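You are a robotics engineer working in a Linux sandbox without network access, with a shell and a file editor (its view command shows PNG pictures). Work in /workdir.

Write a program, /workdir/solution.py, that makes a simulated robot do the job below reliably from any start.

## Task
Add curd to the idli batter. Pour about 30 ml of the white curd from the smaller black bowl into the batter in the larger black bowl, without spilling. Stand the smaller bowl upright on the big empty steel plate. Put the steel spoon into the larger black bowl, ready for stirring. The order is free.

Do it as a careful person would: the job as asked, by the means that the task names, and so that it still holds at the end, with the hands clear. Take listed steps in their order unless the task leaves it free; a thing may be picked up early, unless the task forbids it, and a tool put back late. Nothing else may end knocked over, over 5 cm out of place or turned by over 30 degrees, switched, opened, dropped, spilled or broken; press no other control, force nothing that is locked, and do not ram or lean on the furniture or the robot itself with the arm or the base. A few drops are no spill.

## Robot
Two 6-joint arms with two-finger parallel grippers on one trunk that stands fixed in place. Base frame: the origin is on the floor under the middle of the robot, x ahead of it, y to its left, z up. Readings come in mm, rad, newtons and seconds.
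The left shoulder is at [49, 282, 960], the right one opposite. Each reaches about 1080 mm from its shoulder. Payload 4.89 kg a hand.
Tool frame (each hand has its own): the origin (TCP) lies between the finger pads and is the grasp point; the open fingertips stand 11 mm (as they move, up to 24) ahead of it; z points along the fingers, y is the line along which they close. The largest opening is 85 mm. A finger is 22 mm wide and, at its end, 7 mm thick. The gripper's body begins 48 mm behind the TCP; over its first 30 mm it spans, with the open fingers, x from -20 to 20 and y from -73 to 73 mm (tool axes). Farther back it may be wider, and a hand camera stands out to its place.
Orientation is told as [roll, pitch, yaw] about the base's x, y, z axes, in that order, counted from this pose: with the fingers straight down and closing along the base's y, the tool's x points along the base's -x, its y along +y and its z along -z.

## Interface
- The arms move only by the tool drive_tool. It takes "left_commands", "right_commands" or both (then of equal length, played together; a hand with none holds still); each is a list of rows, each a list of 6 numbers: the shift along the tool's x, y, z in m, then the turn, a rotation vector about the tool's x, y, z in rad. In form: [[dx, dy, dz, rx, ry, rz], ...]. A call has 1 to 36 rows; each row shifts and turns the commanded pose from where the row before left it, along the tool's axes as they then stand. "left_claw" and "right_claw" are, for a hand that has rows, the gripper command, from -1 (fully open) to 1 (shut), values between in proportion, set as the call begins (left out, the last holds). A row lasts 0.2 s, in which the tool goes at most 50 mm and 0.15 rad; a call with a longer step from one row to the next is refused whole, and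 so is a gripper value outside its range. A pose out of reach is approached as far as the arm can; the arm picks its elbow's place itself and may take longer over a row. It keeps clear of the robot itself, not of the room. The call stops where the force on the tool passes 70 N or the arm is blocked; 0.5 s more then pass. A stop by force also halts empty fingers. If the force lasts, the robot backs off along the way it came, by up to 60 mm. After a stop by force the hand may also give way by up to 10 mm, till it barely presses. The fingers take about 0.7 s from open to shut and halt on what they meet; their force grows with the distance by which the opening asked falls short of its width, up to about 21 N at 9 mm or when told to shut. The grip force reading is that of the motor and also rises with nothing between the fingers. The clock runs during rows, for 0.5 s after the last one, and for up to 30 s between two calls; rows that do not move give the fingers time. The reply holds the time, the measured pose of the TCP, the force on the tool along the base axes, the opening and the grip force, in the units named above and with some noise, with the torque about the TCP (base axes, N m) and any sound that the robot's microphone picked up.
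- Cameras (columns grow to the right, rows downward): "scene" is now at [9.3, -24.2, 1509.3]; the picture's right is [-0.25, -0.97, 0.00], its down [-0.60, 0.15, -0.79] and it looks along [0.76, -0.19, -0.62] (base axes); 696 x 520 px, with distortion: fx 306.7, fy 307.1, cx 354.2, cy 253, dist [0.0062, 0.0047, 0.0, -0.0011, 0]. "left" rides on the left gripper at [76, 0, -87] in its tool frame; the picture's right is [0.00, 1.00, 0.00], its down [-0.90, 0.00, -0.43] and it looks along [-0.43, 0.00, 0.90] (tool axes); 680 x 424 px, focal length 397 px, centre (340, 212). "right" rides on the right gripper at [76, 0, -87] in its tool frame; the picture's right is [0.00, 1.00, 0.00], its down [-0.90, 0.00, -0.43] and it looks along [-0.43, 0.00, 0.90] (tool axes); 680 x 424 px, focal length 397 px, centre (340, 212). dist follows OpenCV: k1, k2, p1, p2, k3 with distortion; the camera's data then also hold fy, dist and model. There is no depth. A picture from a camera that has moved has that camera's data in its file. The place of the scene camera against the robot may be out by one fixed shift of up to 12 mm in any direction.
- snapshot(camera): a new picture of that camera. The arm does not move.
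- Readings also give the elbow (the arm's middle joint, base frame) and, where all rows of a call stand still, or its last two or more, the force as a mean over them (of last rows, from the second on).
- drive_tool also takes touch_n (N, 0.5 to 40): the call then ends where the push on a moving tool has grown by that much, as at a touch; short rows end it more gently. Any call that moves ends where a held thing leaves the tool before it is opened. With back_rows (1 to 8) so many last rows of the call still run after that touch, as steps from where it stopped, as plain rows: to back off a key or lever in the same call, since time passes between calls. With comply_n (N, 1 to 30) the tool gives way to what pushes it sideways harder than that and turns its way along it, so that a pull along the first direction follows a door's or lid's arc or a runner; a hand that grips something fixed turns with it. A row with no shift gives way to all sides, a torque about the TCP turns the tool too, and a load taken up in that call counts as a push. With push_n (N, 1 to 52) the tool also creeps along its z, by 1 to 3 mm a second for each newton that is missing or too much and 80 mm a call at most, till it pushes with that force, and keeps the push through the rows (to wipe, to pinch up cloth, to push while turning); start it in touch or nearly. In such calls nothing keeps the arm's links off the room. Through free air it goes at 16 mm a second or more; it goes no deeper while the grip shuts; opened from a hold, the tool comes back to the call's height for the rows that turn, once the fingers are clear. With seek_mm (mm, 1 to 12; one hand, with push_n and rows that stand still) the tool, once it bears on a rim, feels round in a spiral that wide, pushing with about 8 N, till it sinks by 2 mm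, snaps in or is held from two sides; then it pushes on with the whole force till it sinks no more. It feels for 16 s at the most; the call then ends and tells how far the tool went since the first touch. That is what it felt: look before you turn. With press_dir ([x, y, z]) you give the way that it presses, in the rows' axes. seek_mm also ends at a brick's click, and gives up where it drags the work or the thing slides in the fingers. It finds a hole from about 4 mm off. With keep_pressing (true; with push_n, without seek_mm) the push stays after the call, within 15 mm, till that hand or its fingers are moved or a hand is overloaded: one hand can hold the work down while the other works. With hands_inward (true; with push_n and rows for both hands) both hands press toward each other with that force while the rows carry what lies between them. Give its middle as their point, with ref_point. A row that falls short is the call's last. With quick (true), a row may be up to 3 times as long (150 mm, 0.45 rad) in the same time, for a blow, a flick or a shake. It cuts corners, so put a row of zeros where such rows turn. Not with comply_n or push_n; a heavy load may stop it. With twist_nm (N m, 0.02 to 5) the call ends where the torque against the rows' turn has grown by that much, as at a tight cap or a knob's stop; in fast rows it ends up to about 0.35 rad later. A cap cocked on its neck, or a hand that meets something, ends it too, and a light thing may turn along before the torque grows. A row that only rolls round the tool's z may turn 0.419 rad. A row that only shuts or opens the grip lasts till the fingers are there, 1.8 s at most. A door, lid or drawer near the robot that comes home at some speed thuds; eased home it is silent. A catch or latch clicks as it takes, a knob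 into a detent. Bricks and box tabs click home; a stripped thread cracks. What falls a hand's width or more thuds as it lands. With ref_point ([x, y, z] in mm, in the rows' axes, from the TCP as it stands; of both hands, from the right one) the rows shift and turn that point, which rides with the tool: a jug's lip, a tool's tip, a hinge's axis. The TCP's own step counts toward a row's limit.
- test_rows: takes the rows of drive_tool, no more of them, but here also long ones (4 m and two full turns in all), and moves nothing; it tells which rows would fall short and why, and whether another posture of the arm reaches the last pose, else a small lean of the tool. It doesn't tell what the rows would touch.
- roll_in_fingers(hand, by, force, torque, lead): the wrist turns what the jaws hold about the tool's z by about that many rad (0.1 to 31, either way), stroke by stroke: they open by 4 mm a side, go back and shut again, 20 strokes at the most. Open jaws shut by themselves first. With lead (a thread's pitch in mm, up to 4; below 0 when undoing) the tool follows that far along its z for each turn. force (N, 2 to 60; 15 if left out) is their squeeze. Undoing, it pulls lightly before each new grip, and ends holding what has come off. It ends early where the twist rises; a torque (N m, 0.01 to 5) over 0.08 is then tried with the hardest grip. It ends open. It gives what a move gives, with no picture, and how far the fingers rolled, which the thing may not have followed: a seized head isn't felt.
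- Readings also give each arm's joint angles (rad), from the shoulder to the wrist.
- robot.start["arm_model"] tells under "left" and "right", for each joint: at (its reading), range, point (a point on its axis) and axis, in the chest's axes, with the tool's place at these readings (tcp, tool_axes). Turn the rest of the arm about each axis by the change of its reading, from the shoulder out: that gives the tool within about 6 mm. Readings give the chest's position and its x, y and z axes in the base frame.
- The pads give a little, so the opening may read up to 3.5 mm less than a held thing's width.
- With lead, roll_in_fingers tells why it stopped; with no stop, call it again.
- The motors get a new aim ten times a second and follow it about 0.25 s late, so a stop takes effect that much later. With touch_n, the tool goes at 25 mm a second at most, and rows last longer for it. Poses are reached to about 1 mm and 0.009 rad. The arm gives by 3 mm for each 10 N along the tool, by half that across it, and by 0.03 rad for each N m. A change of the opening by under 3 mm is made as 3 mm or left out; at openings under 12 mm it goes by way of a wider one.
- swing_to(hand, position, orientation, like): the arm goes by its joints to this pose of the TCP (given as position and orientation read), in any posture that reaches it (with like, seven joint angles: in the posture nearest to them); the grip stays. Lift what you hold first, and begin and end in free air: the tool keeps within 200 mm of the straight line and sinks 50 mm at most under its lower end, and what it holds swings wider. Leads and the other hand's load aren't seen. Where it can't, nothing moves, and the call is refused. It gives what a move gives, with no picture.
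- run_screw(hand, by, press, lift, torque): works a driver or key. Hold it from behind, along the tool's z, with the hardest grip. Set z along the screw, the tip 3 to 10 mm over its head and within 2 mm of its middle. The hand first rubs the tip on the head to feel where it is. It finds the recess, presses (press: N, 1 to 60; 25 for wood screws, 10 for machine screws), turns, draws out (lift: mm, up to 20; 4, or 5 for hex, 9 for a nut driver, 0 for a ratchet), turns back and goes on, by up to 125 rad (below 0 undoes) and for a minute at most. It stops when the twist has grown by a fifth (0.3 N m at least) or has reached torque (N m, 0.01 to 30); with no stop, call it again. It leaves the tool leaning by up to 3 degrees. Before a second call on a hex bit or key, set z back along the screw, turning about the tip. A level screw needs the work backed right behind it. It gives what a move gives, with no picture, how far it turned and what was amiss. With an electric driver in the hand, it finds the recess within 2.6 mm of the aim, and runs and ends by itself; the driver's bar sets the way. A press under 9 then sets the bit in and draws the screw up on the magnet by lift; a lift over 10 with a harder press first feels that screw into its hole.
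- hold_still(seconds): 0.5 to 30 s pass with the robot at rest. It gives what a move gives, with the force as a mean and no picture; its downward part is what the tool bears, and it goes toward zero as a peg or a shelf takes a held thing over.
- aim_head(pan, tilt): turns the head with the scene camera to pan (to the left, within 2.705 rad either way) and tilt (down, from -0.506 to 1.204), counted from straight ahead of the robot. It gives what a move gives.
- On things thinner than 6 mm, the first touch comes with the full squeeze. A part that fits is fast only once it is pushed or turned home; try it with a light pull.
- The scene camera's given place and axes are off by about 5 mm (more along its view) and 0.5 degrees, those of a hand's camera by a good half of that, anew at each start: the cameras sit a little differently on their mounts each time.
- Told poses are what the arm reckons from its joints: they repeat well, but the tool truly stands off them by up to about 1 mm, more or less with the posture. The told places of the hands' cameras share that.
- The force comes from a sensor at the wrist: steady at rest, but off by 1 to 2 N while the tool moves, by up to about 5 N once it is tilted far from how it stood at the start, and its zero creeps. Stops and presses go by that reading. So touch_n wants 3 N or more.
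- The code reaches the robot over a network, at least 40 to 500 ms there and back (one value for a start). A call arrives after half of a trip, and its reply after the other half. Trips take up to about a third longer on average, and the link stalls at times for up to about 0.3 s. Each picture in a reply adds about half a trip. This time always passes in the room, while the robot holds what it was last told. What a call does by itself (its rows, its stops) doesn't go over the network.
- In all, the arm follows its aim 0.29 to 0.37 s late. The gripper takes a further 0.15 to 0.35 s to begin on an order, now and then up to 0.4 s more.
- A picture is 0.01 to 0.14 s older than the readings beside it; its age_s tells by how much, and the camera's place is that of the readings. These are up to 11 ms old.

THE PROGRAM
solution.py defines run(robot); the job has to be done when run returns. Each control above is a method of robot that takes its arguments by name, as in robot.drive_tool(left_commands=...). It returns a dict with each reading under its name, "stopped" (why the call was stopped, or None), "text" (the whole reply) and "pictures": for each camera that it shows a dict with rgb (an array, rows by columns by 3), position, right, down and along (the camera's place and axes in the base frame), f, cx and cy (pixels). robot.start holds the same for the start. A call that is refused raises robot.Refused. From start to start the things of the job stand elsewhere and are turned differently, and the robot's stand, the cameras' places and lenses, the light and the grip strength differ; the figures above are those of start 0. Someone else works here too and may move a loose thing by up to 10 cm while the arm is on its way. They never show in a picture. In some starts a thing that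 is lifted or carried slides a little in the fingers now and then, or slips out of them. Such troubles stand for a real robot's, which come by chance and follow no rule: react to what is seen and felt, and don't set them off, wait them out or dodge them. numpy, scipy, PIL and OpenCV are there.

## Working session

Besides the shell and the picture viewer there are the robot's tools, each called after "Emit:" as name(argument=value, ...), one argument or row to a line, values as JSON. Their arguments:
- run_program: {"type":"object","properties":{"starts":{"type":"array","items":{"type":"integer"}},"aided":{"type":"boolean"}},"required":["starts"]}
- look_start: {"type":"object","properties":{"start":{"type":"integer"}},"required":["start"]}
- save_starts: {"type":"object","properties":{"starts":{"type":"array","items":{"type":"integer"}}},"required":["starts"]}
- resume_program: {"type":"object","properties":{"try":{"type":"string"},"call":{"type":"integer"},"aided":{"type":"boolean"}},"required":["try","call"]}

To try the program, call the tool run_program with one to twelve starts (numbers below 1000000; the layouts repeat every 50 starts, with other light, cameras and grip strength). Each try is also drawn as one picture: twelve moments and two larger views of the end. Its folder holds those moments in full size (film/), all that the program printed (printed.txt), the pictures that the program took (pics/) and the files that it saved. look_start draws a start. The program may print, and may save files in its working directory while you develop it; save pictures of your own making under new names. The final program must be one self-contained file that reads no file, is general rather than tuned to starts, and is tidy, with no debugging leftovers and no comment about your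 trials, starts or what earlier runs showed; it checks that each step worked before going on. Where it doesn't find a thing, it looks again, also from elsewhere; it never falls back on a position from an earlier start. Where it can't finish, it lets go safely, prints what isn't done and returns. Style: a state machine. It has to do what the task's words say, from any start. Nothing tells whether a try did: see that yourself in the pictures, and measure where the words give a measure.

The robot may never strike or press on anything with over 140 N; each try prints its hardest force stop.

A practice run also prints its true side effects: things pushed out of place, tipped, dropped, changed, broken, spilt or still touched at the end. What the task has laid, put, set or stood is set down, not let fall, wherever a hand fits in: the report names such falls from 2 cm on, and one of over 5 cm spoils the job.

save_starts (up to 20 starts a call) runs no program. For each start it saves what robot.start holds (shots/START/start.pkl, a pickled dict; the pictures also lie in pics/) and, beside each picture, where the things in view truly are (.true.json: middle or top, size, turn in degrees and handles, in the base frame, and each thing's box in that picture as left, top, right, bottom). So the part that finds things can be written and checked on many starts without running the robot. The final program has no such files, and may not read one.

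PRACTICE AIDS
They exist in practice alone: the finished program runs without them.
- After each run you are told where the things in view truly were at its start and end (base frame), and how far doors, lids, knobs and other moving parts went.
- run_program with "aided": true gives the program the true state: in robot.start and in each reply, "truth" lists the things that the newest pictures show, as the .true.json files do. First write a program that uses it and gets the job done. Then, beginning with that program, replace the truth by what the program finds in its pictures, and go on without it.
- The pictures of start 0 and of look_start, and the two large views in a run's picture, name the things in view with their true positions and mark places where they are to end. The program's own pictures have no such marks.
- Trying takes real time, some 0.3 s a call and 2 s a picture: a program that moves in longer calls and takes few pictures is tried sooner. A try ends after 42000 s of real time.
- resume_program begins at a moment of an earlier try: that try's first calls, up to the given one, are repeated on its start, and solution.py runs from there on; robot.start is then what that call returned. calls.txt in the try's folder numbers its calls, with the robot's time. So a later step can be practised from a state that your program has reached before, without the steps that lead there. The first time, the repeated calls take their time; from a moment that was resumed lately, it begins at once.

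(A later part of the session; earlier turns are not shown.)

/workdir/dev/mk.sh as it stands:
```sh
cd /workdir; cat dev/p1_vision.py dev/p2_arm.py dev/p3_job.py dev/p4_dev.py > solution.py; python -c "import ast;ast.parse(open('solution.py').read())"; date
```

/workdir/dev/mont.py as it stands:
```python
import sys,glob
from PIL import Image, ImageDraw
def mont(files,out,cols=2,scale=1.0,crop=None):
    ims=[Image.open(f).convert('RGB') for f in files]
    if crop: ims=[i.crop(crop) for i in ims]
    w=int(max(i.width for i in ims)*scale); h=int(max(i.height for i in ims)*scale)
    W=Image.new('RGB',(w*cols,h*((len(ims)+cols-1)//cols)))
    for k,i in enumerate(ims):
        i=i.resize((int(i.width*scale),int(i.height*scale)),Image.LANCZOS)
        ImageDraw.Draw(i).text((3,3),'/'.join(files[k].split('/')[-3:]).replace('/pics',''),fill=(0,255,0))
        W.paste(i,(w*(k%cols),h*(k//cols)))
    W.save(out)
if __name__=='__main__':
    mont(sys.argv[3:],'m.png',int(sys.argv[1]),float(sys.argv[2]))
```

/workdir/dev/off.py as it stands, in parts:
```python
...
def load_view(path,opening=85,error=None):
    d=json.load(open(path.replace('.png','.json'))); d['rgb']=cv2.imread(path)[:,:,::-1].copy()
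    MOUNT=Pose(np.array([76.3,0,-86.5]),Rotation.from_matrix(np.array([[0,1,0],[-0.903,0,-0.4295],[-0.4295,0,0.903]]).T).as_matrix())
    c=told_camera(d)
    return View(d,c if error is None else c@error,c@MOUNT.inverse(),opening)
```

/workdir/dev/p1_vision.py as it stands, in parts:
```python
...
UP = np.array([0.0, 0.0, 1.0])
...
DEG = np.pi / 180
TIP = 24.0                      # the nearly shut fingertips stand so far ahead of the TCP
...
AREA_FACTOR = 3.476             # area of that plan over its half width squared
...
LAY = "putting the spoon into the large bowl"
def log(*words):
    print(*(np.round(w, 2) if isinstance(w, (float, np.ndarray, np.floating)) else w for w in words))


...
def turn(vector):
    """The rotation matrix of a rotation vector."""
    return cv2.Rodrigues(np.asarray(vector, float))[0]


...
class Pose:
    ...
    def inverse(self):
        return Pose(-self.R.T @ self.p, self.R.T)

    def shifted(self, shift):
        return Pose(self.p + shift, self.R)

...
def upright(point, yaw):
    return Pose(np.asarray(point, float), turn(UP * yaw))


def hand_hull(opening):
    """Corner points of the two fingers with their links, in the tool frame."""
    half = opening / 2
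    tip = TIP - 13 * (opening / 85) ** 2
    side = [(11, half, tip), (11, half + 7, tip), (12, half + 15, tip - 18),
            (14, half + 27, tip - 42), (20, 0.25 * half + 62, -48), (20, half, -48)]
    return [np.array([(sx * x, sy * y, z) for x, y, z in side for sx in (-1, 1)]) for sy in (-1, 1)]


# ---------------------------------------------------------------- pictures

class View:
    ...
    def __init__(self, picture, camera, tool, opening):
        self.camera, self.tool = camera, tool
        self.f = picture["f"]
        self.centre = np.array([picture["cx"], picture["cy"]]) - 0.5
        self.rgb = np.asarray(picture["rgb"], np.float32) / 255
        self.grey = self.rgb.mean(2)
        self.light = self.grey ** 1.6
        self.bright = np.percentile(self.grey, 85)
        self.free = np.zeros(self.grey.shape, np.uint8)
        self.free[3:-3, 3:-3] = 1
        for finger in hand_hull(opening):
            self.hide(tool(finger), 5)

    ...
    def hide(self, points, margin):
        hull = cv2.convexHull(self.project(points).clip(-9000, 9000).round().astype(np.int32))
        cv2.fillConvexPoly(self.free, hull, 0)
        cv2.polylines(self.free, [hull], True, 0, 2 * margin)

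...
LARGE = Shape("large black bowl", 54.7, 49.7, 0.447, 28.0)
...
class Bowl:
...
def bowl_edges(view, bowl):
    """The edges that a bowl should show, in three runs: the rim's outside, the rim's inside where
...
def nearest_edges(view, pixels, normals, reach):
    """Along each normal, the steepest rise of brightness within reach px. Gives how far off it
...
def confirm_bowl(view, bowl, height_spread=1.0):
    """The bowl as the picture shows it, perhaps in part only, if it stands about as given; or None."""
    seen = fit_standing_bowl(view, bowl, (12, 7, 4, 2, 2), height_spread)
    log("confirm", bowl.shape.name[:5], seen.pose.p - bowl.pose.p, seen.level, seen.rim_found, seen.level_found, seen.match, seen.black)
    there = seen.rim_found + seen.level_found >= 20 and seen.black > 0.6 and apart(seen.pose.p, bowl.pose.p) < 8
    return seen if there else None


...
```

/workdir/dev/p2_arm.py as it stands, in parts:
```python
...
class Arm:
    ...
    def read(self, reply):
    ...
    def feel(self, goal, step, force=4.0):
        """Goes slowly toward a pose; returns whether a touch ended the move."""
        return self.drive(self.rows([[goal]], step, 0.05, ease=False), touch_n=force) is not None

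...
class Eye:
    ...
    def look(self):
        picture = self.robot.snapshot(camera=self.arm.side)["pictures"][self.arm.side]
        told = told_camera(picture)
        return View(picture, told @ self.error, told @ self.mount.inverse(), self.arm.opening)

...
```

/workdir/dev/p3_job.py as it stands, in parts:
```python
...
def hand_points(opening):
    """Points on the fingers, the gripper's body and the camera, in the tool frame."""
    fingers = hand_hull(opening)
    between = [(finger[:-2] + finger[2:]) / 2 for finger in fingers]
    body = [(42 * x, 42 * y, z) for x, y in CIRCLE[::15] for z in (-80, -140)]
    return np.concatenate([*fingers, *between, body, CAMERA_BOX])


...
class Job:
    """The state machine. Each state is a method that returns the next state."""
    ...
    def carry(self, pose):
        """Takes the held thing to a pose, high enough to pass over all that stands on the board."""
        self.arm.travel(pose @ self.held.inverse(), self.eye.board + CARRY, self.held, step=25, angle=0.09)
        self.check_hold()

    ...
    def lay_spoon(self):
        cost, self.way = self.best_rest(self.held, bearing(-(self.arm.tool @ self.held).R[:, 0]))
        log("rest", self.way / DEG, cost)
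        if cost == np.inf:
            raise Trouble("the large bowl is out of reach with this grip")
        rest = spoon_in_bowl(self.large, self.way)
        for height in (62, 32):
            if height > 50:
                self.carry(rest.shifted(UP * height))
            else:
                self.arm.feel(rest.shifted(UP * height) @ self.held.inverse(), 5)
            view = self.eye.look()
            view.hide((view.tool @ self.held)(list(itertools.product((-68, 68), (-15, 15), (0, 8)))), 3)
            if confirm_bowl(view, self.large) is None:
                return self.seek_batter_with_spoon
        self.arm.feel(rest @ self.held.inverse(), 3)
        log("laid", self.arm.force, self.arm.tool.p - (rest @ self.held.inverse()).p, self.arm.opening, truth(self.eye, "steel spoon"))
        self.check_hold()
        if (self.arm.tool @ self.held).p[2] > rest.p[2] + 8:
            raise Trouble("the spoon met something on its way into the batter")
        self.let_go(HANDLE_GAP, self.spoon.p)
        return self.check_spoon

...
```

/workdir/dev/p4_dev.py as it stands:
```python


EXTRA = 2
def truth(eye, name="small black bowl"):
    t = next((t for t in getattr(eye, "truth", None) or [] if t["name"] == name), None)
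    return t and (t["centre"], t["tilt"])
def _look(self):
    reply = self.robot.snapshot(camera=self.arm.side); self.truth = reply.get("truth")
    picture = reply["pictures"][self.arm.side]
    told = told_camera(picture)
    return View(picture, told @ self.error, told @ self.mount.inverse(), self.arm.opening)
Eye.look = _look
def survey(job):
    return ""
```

View /workdir/runs/015_start1/film.png

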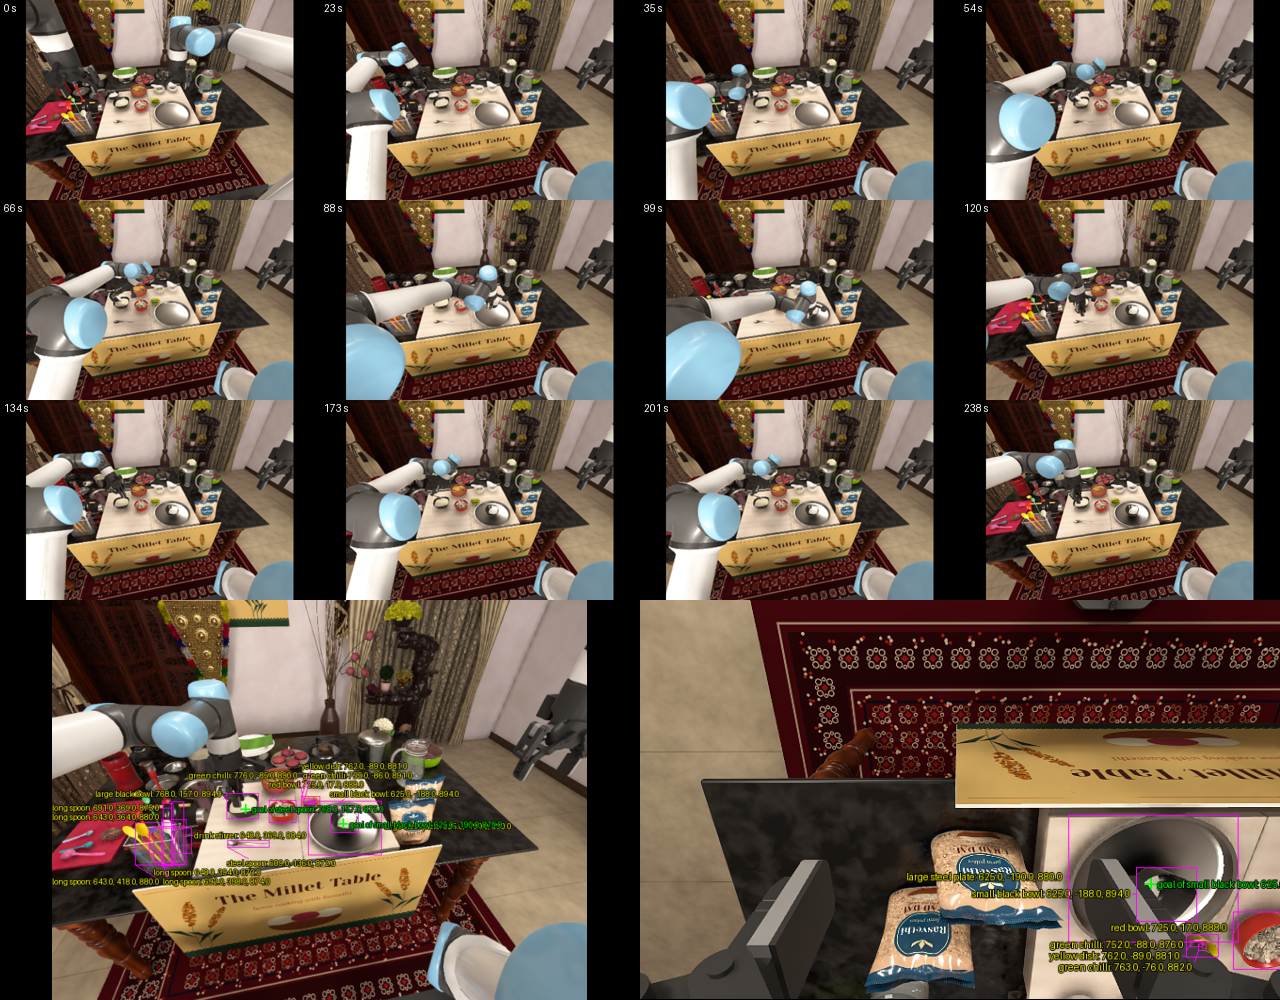

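```bash
cd /workdir && python dev/mont.py 3 0.75 runs/015_start1/pics/{030,038,045,052,056,061,064,066,076,078,095,101}_left.png
```

```text
(no output)
```

View /workdir/m.png

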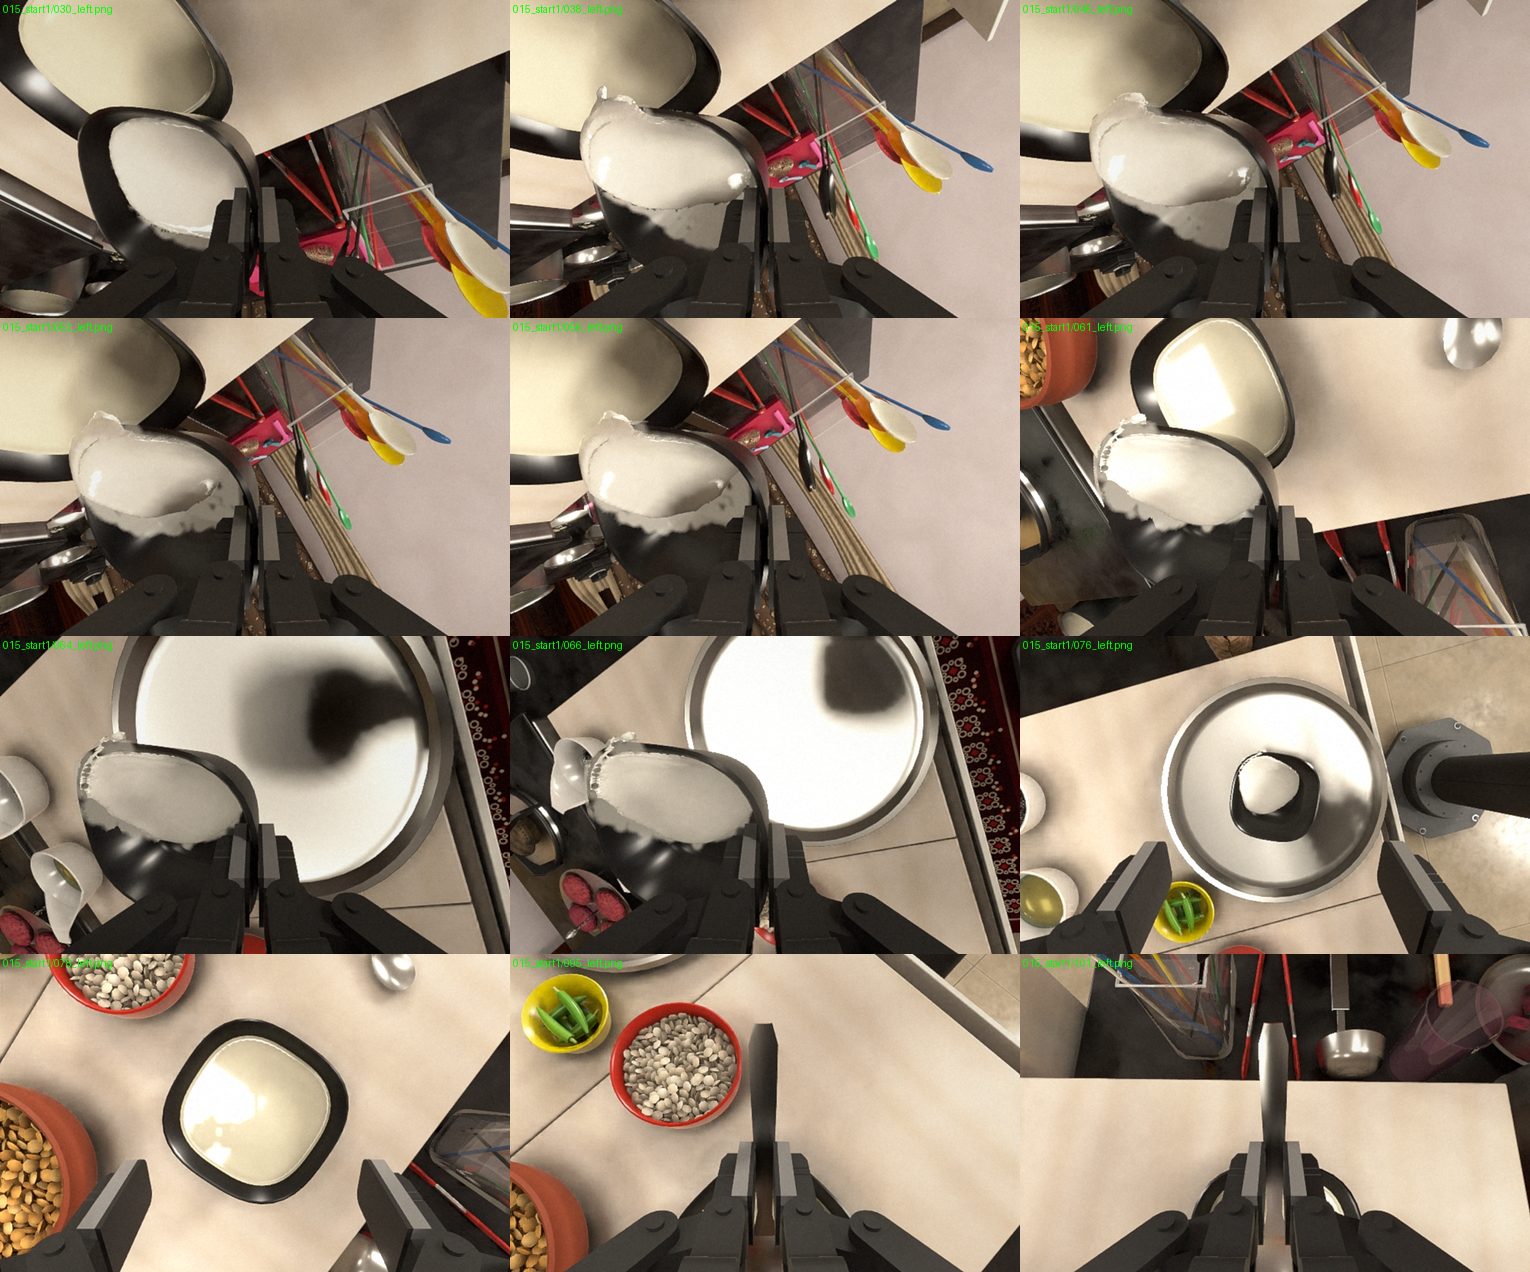

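```bash
cd /workdir && cat dev/off.py; cat runs/015_start1/calls.txt | cut -c1-150 | sed -n '1,12p;55,100p'; cat runs/015_start1/pics/026_left.json | head -c 900
```

```text
import sys,pickle,glob,json,time
src=''.join(open(f'dev/{p}.py').read() for p in ('p1_vision','p2_arm','p3_job','p4_dev'))
exec(compile(src,'sol','exec'))
np.set_printoptions(precision=2,suppress=True,linewidth=200)
class Fake:
    class Refused(Exception): pass
    def __init__(s,n): s.start=pickle.load(open(f'shots/{n}/start.pkl','rb'))
def truths(s):
    T={}
    for f in glob.glob(f'shots/{s}/pics/*.true.json'):
        for t in json.load(open(f))['things']: T[t['name']]=t
    return T
def load_view(path,opening=85,error=None):
    d=json.load(open(path.replace('.png','.json'))); d['rgb']=cv2.imread(path)[:,:,::-1].copy()
    MOUNT=Pose(np.array([76.3,0,-86.5]),Rotation.from_matrix(np.array([[0,1,0],[-0.903,0,-0.4295],[-0.4295,0,0.903]]).T).as_matrix())
    c=told_camera(d)
    return View(d,c if error is None else c@error,c@MOUNT.inverse(),opening)
1 3.1 s drive_tool
2 6.8 s drive_tool
3 6.9 s snapshot
4 10.9 s drive_tool
5 11.0 s snapshot
6 14.8 s drive_tool
7 14.9 s snapshot
8 18.5 s drive_tool
9 18.6 s snapshot
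10 23.2 s drive_tool
11 23.4 s snapshot
12 27.9 s drive_tool
55 96.2 s drive_tool
56 98.9 s drive_tool
57 100.2 s drive_tool
58 102.2 s drive_tool
59 105.2 s drive_tool
60 105.3 s snapshot
61 109.0 s drive_tool
62 109.1 s snapshot
63 112.3 s drive_tool
64 112.4 s snapshot
65 117.4 s drive_tool
66 117.5 s snapshot
67 119.8 s drive_tool
68 123.1 s drive_tool
69 123.2 s snapshot
70 124.4 s drive_tool
71 127.1 s drive_tool
72 128.5 s drive_tool
73 130.1 s drive_tool
74 134.5 s drive_tool
75 134.6 s snapshot
76 136.2 s drive_tool
77 138.4 s drive_tool
78 138.5 s snapshot
79 145.3 s drive_tool
80 145.4 s snapshot
81 146.9 s drive_tool
82 152.3 s drive_tool
83 152.4 s snapshot
84 159.2 s drive_tool
85 159.4 s snapshot
86 160.8 s drive_tool
87 166.2 s drive_tool
88 166.3 s snapshot
89 173.2 s drive_tool
90 173.3 s snapshot
91 174.7 s drive_tool
92 180.1 s drive_tool
93 180.2 s snapshot
94 187.0 s drive_tool
95 187.1 s snapshot
96 188.6 s drive_tool
97 194.0 s drive_tool
98 194.1 s snapshot
99 200.9 s drive_tool
100 201.0 s snapshot
{"position": [648.1, 167.1, 1079.5], "right": [-0.8355, 0.4049, -0.3715], "down": [0.2469, 0.8806, 0.4044], "along": [0.491, 0.2461, -0.8357], "f": 397.1, "cx": 340.0, "cy": 212.0, "age_s": 0.097}
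```

```bash
cd /workdir && cat > dev/t_slope.py <<'EOF'
exec(open('dev/off.py').read())
from scipy.optimize import least_squares
def fit(run,epochs,guess,levels):
    views=[(e,load_view(f'runs/{run}/pics/{n:03d}_left.png',op)) for e,ns in enumerate(epochs) for n,op in ns]
    told=[v.camera for _,v in views]
    @dataclass(frozen=True)
    class S(Shape):
        w: float=0
        def inside(s,h): return s.w
    def model(x,e):
        return Bowl(S('l',LARGE.rim+x[10],LARGE.rim_height,LARGE.slope,28,LARGE.inside(levels[e])+x[12+2*e]),upright(np.array(guess[:3])+x[6:9],guess[3]*DEG+x[9]),levels[e]+x[11+2*e])
    def setcam(x):
        for (e,v),t in zip(views,told): v.camera=t@Pose(x[:3],turn(x[3:6]))
    x=np.zeros(11+2*len(epochs))
    for reach in (9,5,3,2,2):
        setcam(x); obs=[]
        for e,v in views:
            p,n,s=bowl_edges(v,model(x,e)); o,c,f=nearest_edges(v,p,n,reach); u=s&c&f
            obs.append((u,(p+n*o[:,None])[u],n[u]))
        def res(x):
            setcam(x); r=[]
            for (e,v),(u,q,n) in zip(views,obs): r.append(((bowl_edges(v,model(x,e))[0][u]-q)*n).sum(1))
            return np.concatenate(r+[x[:3]/3*.3,x[3:6]/.005*.3,[x[8]/1.0,x[10]/.3]])
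        r=least_squares(res,x,loss='cauchy',f_scale=reach/6,x_scale=np.r_[1,1,1,.005,.005,.005,1,1,1,.01,1,np.ones(2*len(epochs))]); x=r.x
    cov=np.linalg.inv(r.jac.T@r.jac)*0.3**2
    print(run,'cam',x[:3],x[3:6]*1000,'pose',x[6:9],'rim',round(x[10],2),[ (int(u[:240].sum()),int(u[240:].sum())) for u,_,_ in obs])
    L=[levels[e]+x[11+2*e] for e in range(len(epochs))]; W=[LARGE.inside(levels[e])+x[12+2*e] for e in range(len(epochs))]
    print('  levels',np.array(L),'+-',np.sqrt(np.diag(cov))[11::2],'halfwidths',np.array(W),'model',np.array([LARGE.inside(l) for l in L]))
    print('  slope',(W[1]-W[0])/(L[1]-L[0]),'ml',AREA_FACTOR*(W[0]**2+W[0]*W[1]+W[1]**2)/3*(L[1]-L[0])/1000)
import os
for s in (1,2):
    print(sorted(int(f[:3]) for f in os.listdir(f'runs/015_start{s}/pics') if f.endswith('left.png')))
fit('015_start1',[[(9,85),(26,3),(30,3)],[(61,3),(78,85),(98,9),(104,9),(56,3)]],(768,155.5,868,1),(33.2,37.3))
fit('015_start1',[[(9,85),(26,3)],[(61,3),(78,85),(98,9),(104,9)]],(768,155.5,868,1),(33.2,37.3))
fit('015_start2',[[(9,85),(26,3),(30,3)],[(61,3),(78,85),(98,9),(104,9),(56,3)]],(704,252,868,-98),(33.2,37.7))
fit('015_start2',[[(9,85),(26,3)],[(61,3),(78,85),(98,9),(104,9)]],(704,252,868,-98),(33.2,37.7))
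EOF
python dev/t_slope.py
```

```text
[0, 4, 6, 9, 11, 14, 16, 20, 24, 26, 30, 34, 38, 41, 45, 49, 52, 56, 61, 64, 66, 76, 78, 81, 83, 87, 95, 98, 101, 104, 107, 110, 113, 116, 119, 122, 125, 128, 131, 134]
[0, 4, 6, 9, 11, 14, 16, 20, 24, 27, 31, 35, 38, 42, 46, 49, 53, 57, 62, 65, 67, 77, 79, 82, 84, 88, 95, 99, 101, 104, 107, 110, 112, 116, 118, 122, 124, 127, 130, 133]
015_start1 cam [ 0.22  2.08 -0.59] [ 6.94 -2.43  0.7 ] pose [ 0.16  0.15 -0.06] rim 0.14 [(117, 120), (45, 57), (31, 35), (46, 46), (118, 120), (81, 76), (81, 74), (34, 36)]
  levels [34.91 37.3 ] +- [0.1  0.06] halfwidths [45.53 47.84] model [46.66 47.73]
  slope 0.9664471068677121 ml 18.108773372830974
015_start1 cam [ 0.73  1.37 -0.64] [ 3.84 -5.05  2.93] pose [ 0.12  0.08 -0.22] rim 0.18 [(117, 120), (43, 43), (44, 43), (118, 120), (81, 76), (81, 74)]
  levels [33.49 37.65] +- [0.1  0.09] halfwidths [45.92 47.8 ] model [46.03 47.89]
  slope 0.4507983779058246 ml 31.799756262451446Traceback (most recent call last):
  File "/workdir/dev/t_slope.py", line 35, in <module>
    fit('015_start2',[[(9,85),(26,3),(30,3)],[(61,3),(78,85),(98,9),(104,9),(56,3)]],(704,252,868,-98),(33.2,37.7))
    ~~~^^^^^^^^^^^^^^^^^^^^^^^^^^^^^^^^^^^^^^^^^^^^^^^^^^^^^^^^^^^^^^^^^^^^^^^^^^^^^^^^^^^^^^^^^^^^^^^^^^^^^^^^^^^^
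  File "/workdir/dev/t_slope.py", line 4, in fit
    views=[(e,load_view(f'runs/{run}/pics/{n:03d}_left.png',op)) for e,ns in enumerate(epochs) for n,op in ns]
              ~~~~~~~~~^^^^^^^^^^^^^^^^^^^^^^^^^^^^^^^^^^^^^^^^
  File "<string>", line 14, in load_view
FileNotFoundError: [Errno 2] No such file or directory: 'runs/015_start2/pics/026_left.json'
```

```bash
cd /workdir && python - <<'EOF'
import cv2,numpy as np
def crop(n,x,y,w=200,h=150,s=1):
    im=cv2.imread(f'runs/015_start{s}/pics/{n:03d}_left.png')[y:y+h,x:x+w]
    im=cv2.resize(im,None,fx=2.5,fy=2.5,interpolation=cv2.INTER_CUBIC); cv2.putText(im,f'{s}/{n}',(5,20),0,.7,(0,255,0),2); return im
a=np.hstack([crop(9,250,90),crop(26,180,10),crop(30,130,10)])
b=np.hstack([crop(56,100,0),crop(61,200,20),crop(78,270,80)])
cv2.imwrite('m.png',np.vstack([a,b]))
EOF
```

```text
(no output)
```

View /workdir/m.png

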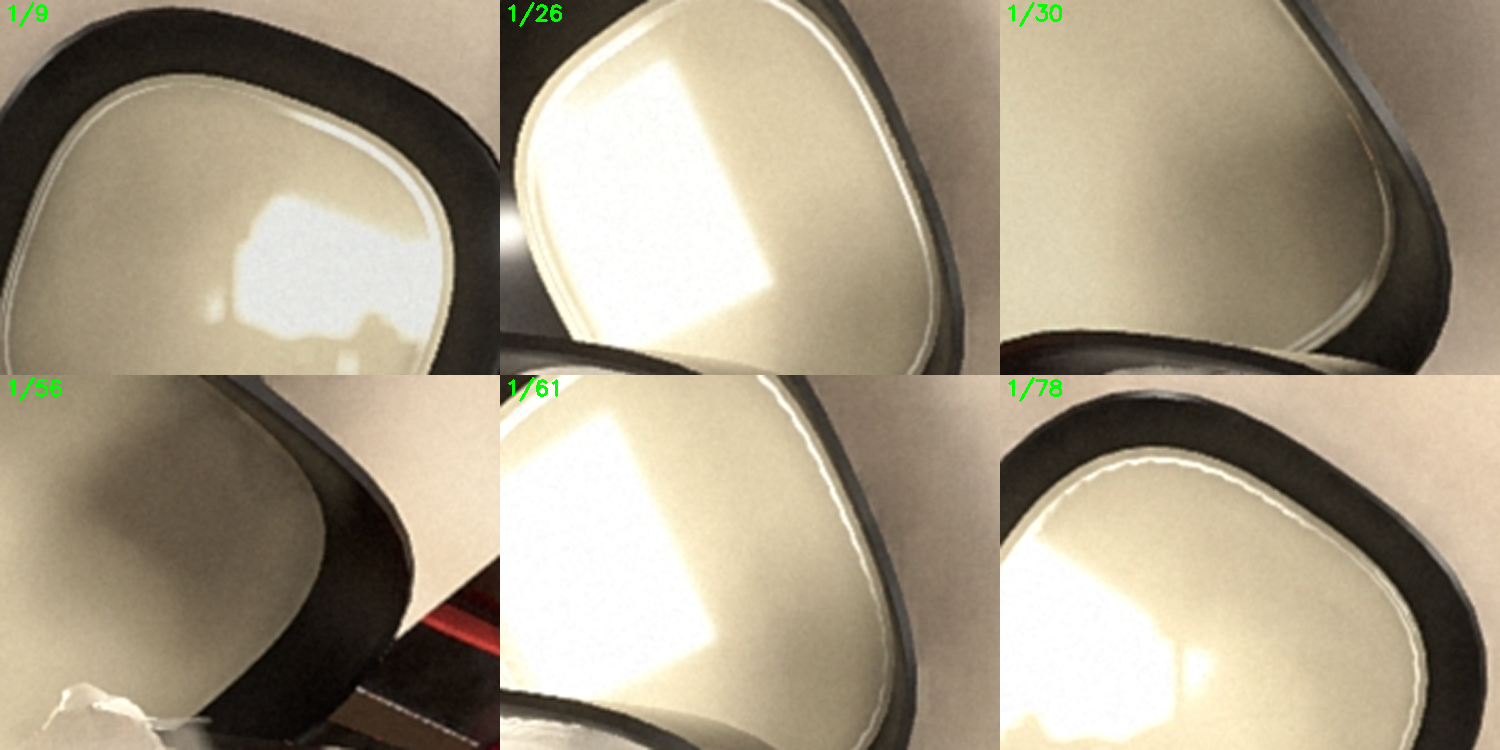

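```bash
cd /workdir && sed -i '/^fit(/d; /^for s in/,+1d' dev/t_slope.py && cat >> dev/t_slope.py <<'EOF'
fit('015_start2',[[(9,85),(27,3)],[(62,3),(79,85),(99,9),(104,9)]],(704,252,868,-98),(33.2,37.7))
fit('015_start2',[[(6,85),(9,85),(27,3)],[(62,3),(79,85),(99,9),(104,9),(57,3)]],(704,252,868,-98),(33.2,37.7))
fit('015_start1',[[(6,85),(9,85),(26,3)],[(61,3),(78,85),(98,9),(104,9),(56,3),(52,3)]],(768,155.5,868,1),(33.2,37.3))
EOF
python dev/t_slope.py;  python dev/mont.py 3 0.75 runs/015_start6/pics/{030,038,045,052,056,061,076,078,083}_left.png || ls runs/015_start6/pics
```

```text
015_start2 cam [ 0.98  0.49 -1.02] [-1.99 -1.81  4.1 ] pose [-0.   -0.11  0.14] rim -0.03 [(117, 120), (46, 56), (43, 39), (117, 120), (78, 77), (79, 78)]
  levels [33.23 38.24] +- [0.08 0.09] halfwidths [45.88 47.73] model [45.92 48.15]
  slope 0.36836958653290836 ml 38.13877994015183
015_start2 cam [ 0.26  1.16 -1.34] [0.99 1.43 4.62] pose [ 0.01 -0.13  0.31] rim 0.0 [(104, 120), (117, 120), (46, 57), (43, 41), (117, 120), (78, 77), (79, 78), (28, 40)]
  levels [33.14 38.3 ] +- [0.08 0.07] halfwidths [45.92 47.77] model [45.87 48.18]
  slope 0.35822300676913 ml 39.35715355491024
015_start1 cam [ 0.33  1.85 -0.38] [ 5.98 -3.12 -0.37] pose [ 0.14  0.11 -0.07] rim 0.1 [(118, 120), (117, 120), (44, 46), (44, 46), (117, 120), (81, 76), (80, 74), (34, 36), (36, 35)]
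  levels [33.76 37.32] +- [0.08 0.05] halfwidths [45.73 47.78] model [46.15 47.74]
  slope 0.5748450865946918 ml 27.056544244394612
```

View /workdir/m.png

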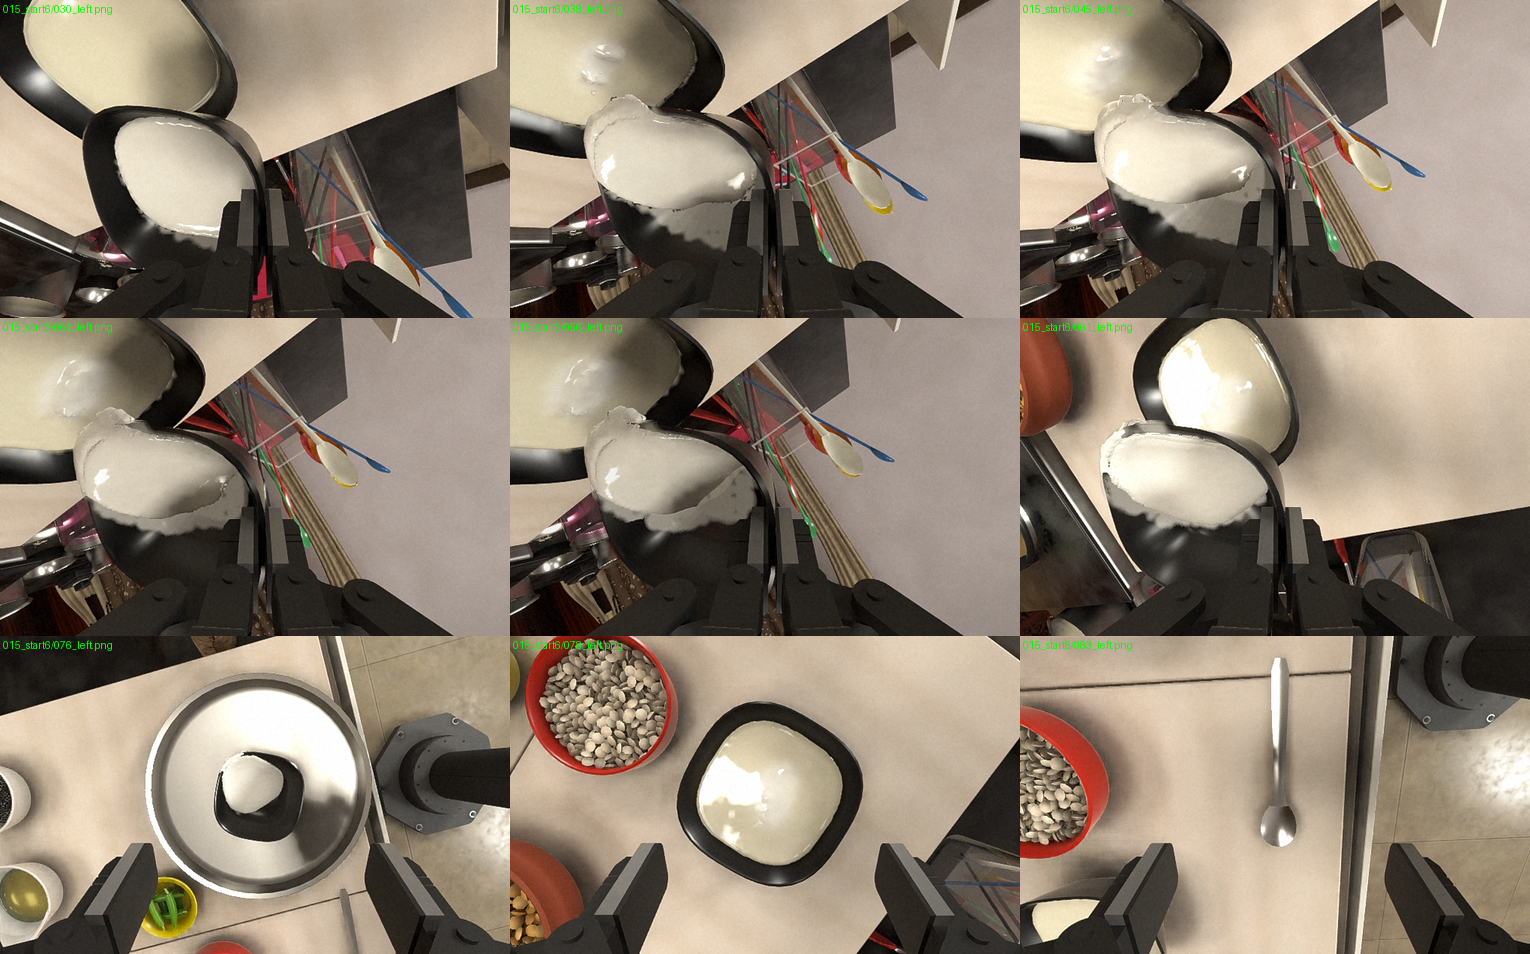

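```bash
cd /workdir && cat > dev/t_mask.py <<'EOF'
exec(open('dev/off.py').read())
out=[]
for p,op in [a.split(':') for a in sys.argv[1:]]:
    v=load_view(p,float(op)); im=(v.rgb[:,:,::-1]**0.6*255).astype(np.uint8).copy()
    c,_=cv2.findContours(v.free,cv2.RETR_LIST,cv2.CHAIN_APPROX_NONE); cv2.drawContours(im,c,-1,(0,255,0),1)
    out.append(im)
while len(out)%2: out.append(out[0]*0)
cv2.imwrite('m.png',np.vstack([np.hstack(out[k:k+2]) for k in range(0,len(out),2)]))
EOF
python dev/t_mask.py runs/015_start1/pics/101_left.png:8.8 runs/015_start1/pics/078_left.png:85 runs/015_start1/pics/087_left.png:24 runs/015_start1/pics/026_left.png:2.5
```

```text
(no output)
```

View /workdir/m.png

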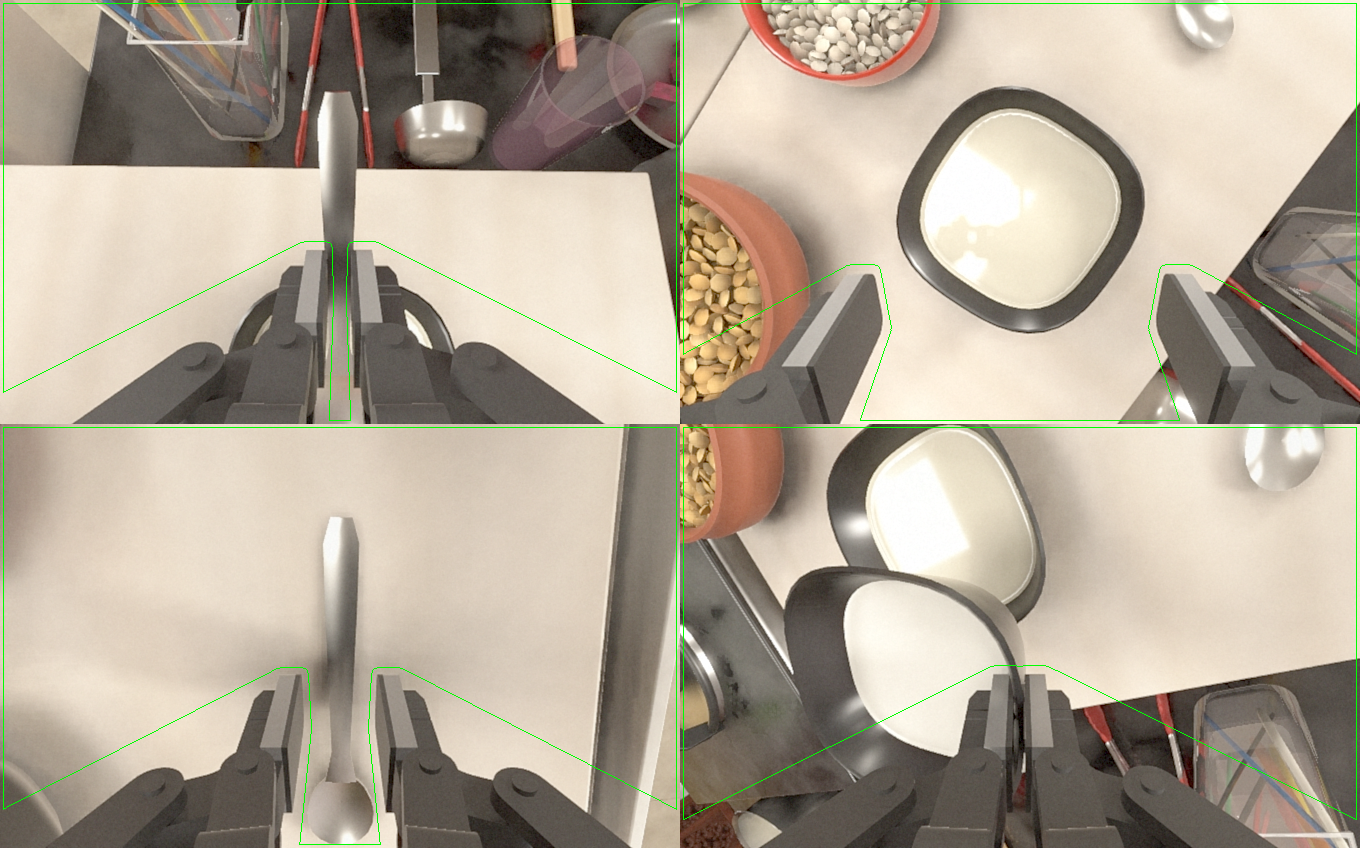

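```bash
cd /workdir && python - <<'EOF'
import re
p='dev/p1_vision.py'; s=open(p).read()
a=s.index('def hand_hull'); b=s.index('# ---------------------------------------------------------------- pictures')
s=s[:a]+'''def finger_parts(opening):
    """Corner points of the two fingers and of their links, in the tool frame."""
    half = opening / 2
    tip = TIP - 13 * (opening / 85) ** 2
    finger = [(11, half, tip), (11, half + 7, tip), (12, half + 14, tip - 11), (12, half + 14, tip - 40), (12, half, tip - 40)]
    link = [(14, half, tip - 36), (14, half + 17, tip - 36), (20, half + 24, tip - 45), (20, 0.6 * half + 48, -48), (20, half, -48)]
    return [np.array([(sx * x, sy * y, z) for x, y, z in part for sx in (-1, 1)]) for part in (finger, link) for sy in (-1, 1)]


'''+s[b:]
s=s.replace('''        for finger in hand_hull(opening):
            self.hide(tool(finger), 5)''','''        for part in finger_parts(opening):
            self.hide(tool(part), 5)''')
open(p,'w').write(s)
p='dev/p3_job.py'; s=open(p).read()
s=s.replace('''    fingers = hand_hull(opening)
    between = [(finger[:-2] + finger[2:]) / 2 for finger in fingers]
''','''    fingers = finger_parts(opening)
    between = [(part[:-2] + part[2:]) / 2 for part in fingers]
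''')
open(p,'w').write(s)
EOF
python dev/t_mask.py runs/015_start1/pics/101_left.png:8.8 runs/015_start1/pics/078_left.png:85 runs/015_start1/pics/087_left.png:24 runs/015_start1/pics/026_left.png:2.5
```

```text
(no output)
```

View /workdir/m.png

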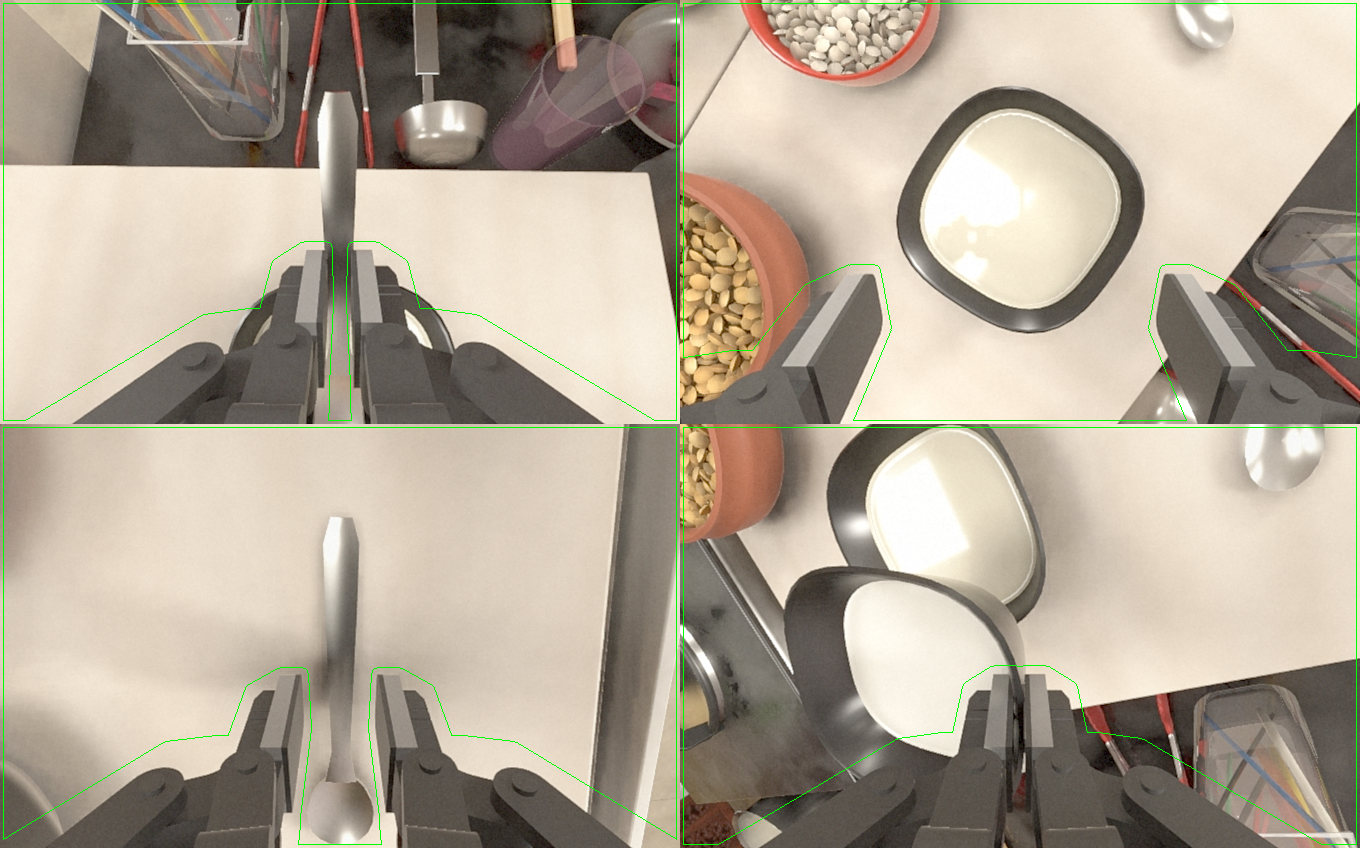

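```bash
cd /workdir && python - <<'EOF'
p='dev/p1_vision.py'; s=open(p).read()
s=s.replace("link = [(14, half, tip - 36), (14, half + 17, tip - 36), (20, half + 24, tip - 45), (20, 0.6 * half + 48, -48), (20, half, -48)]",
"link = [(14, half, tip - 40), (14, half + 17, tip - 40), (18, half + 24, tip - 48), (20, 0.6 * half + 46, -48), (20, half, -48)]")
open(p,'w').write(s)
p='dev/p3_job.py'; s=open(p).read()
a=s.index("        for height in (62, 32):"); b=s.index("        log(\"laid\"")
s=s[:a]+'''        self.carry(rest.shifted(UP * 62))
        for height in (32, 15, 0):
            self.arm.feel(rest.shifted(UP * height) @ self.held.inverse(), 4)
            view = self.eye.look()
            view.hide((view.tool @ self.held)(list(itertools.product((-68, 68), (-15, 15), (0, 8)))), 3)
            confirm_bowl(view, self.large)
'''+s[b:]
open(p,'w').write(s)
EOF
cat >> dev/p4_dev.py <<'EOF'
_init = Job.__init__
def _i(self, robot):
    _init(self, robot); self.open_tasks = [LAY]; self.first_level = 33.0
Job.__init__ = _i
EOF
sh dev/mk.sh; python dev/t_mask.py runs/015_start1/pics/101_left.png:8.8 runs/015_start1/pics/078_left.png:85 
```

```text
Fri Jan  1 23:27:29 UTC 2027
```

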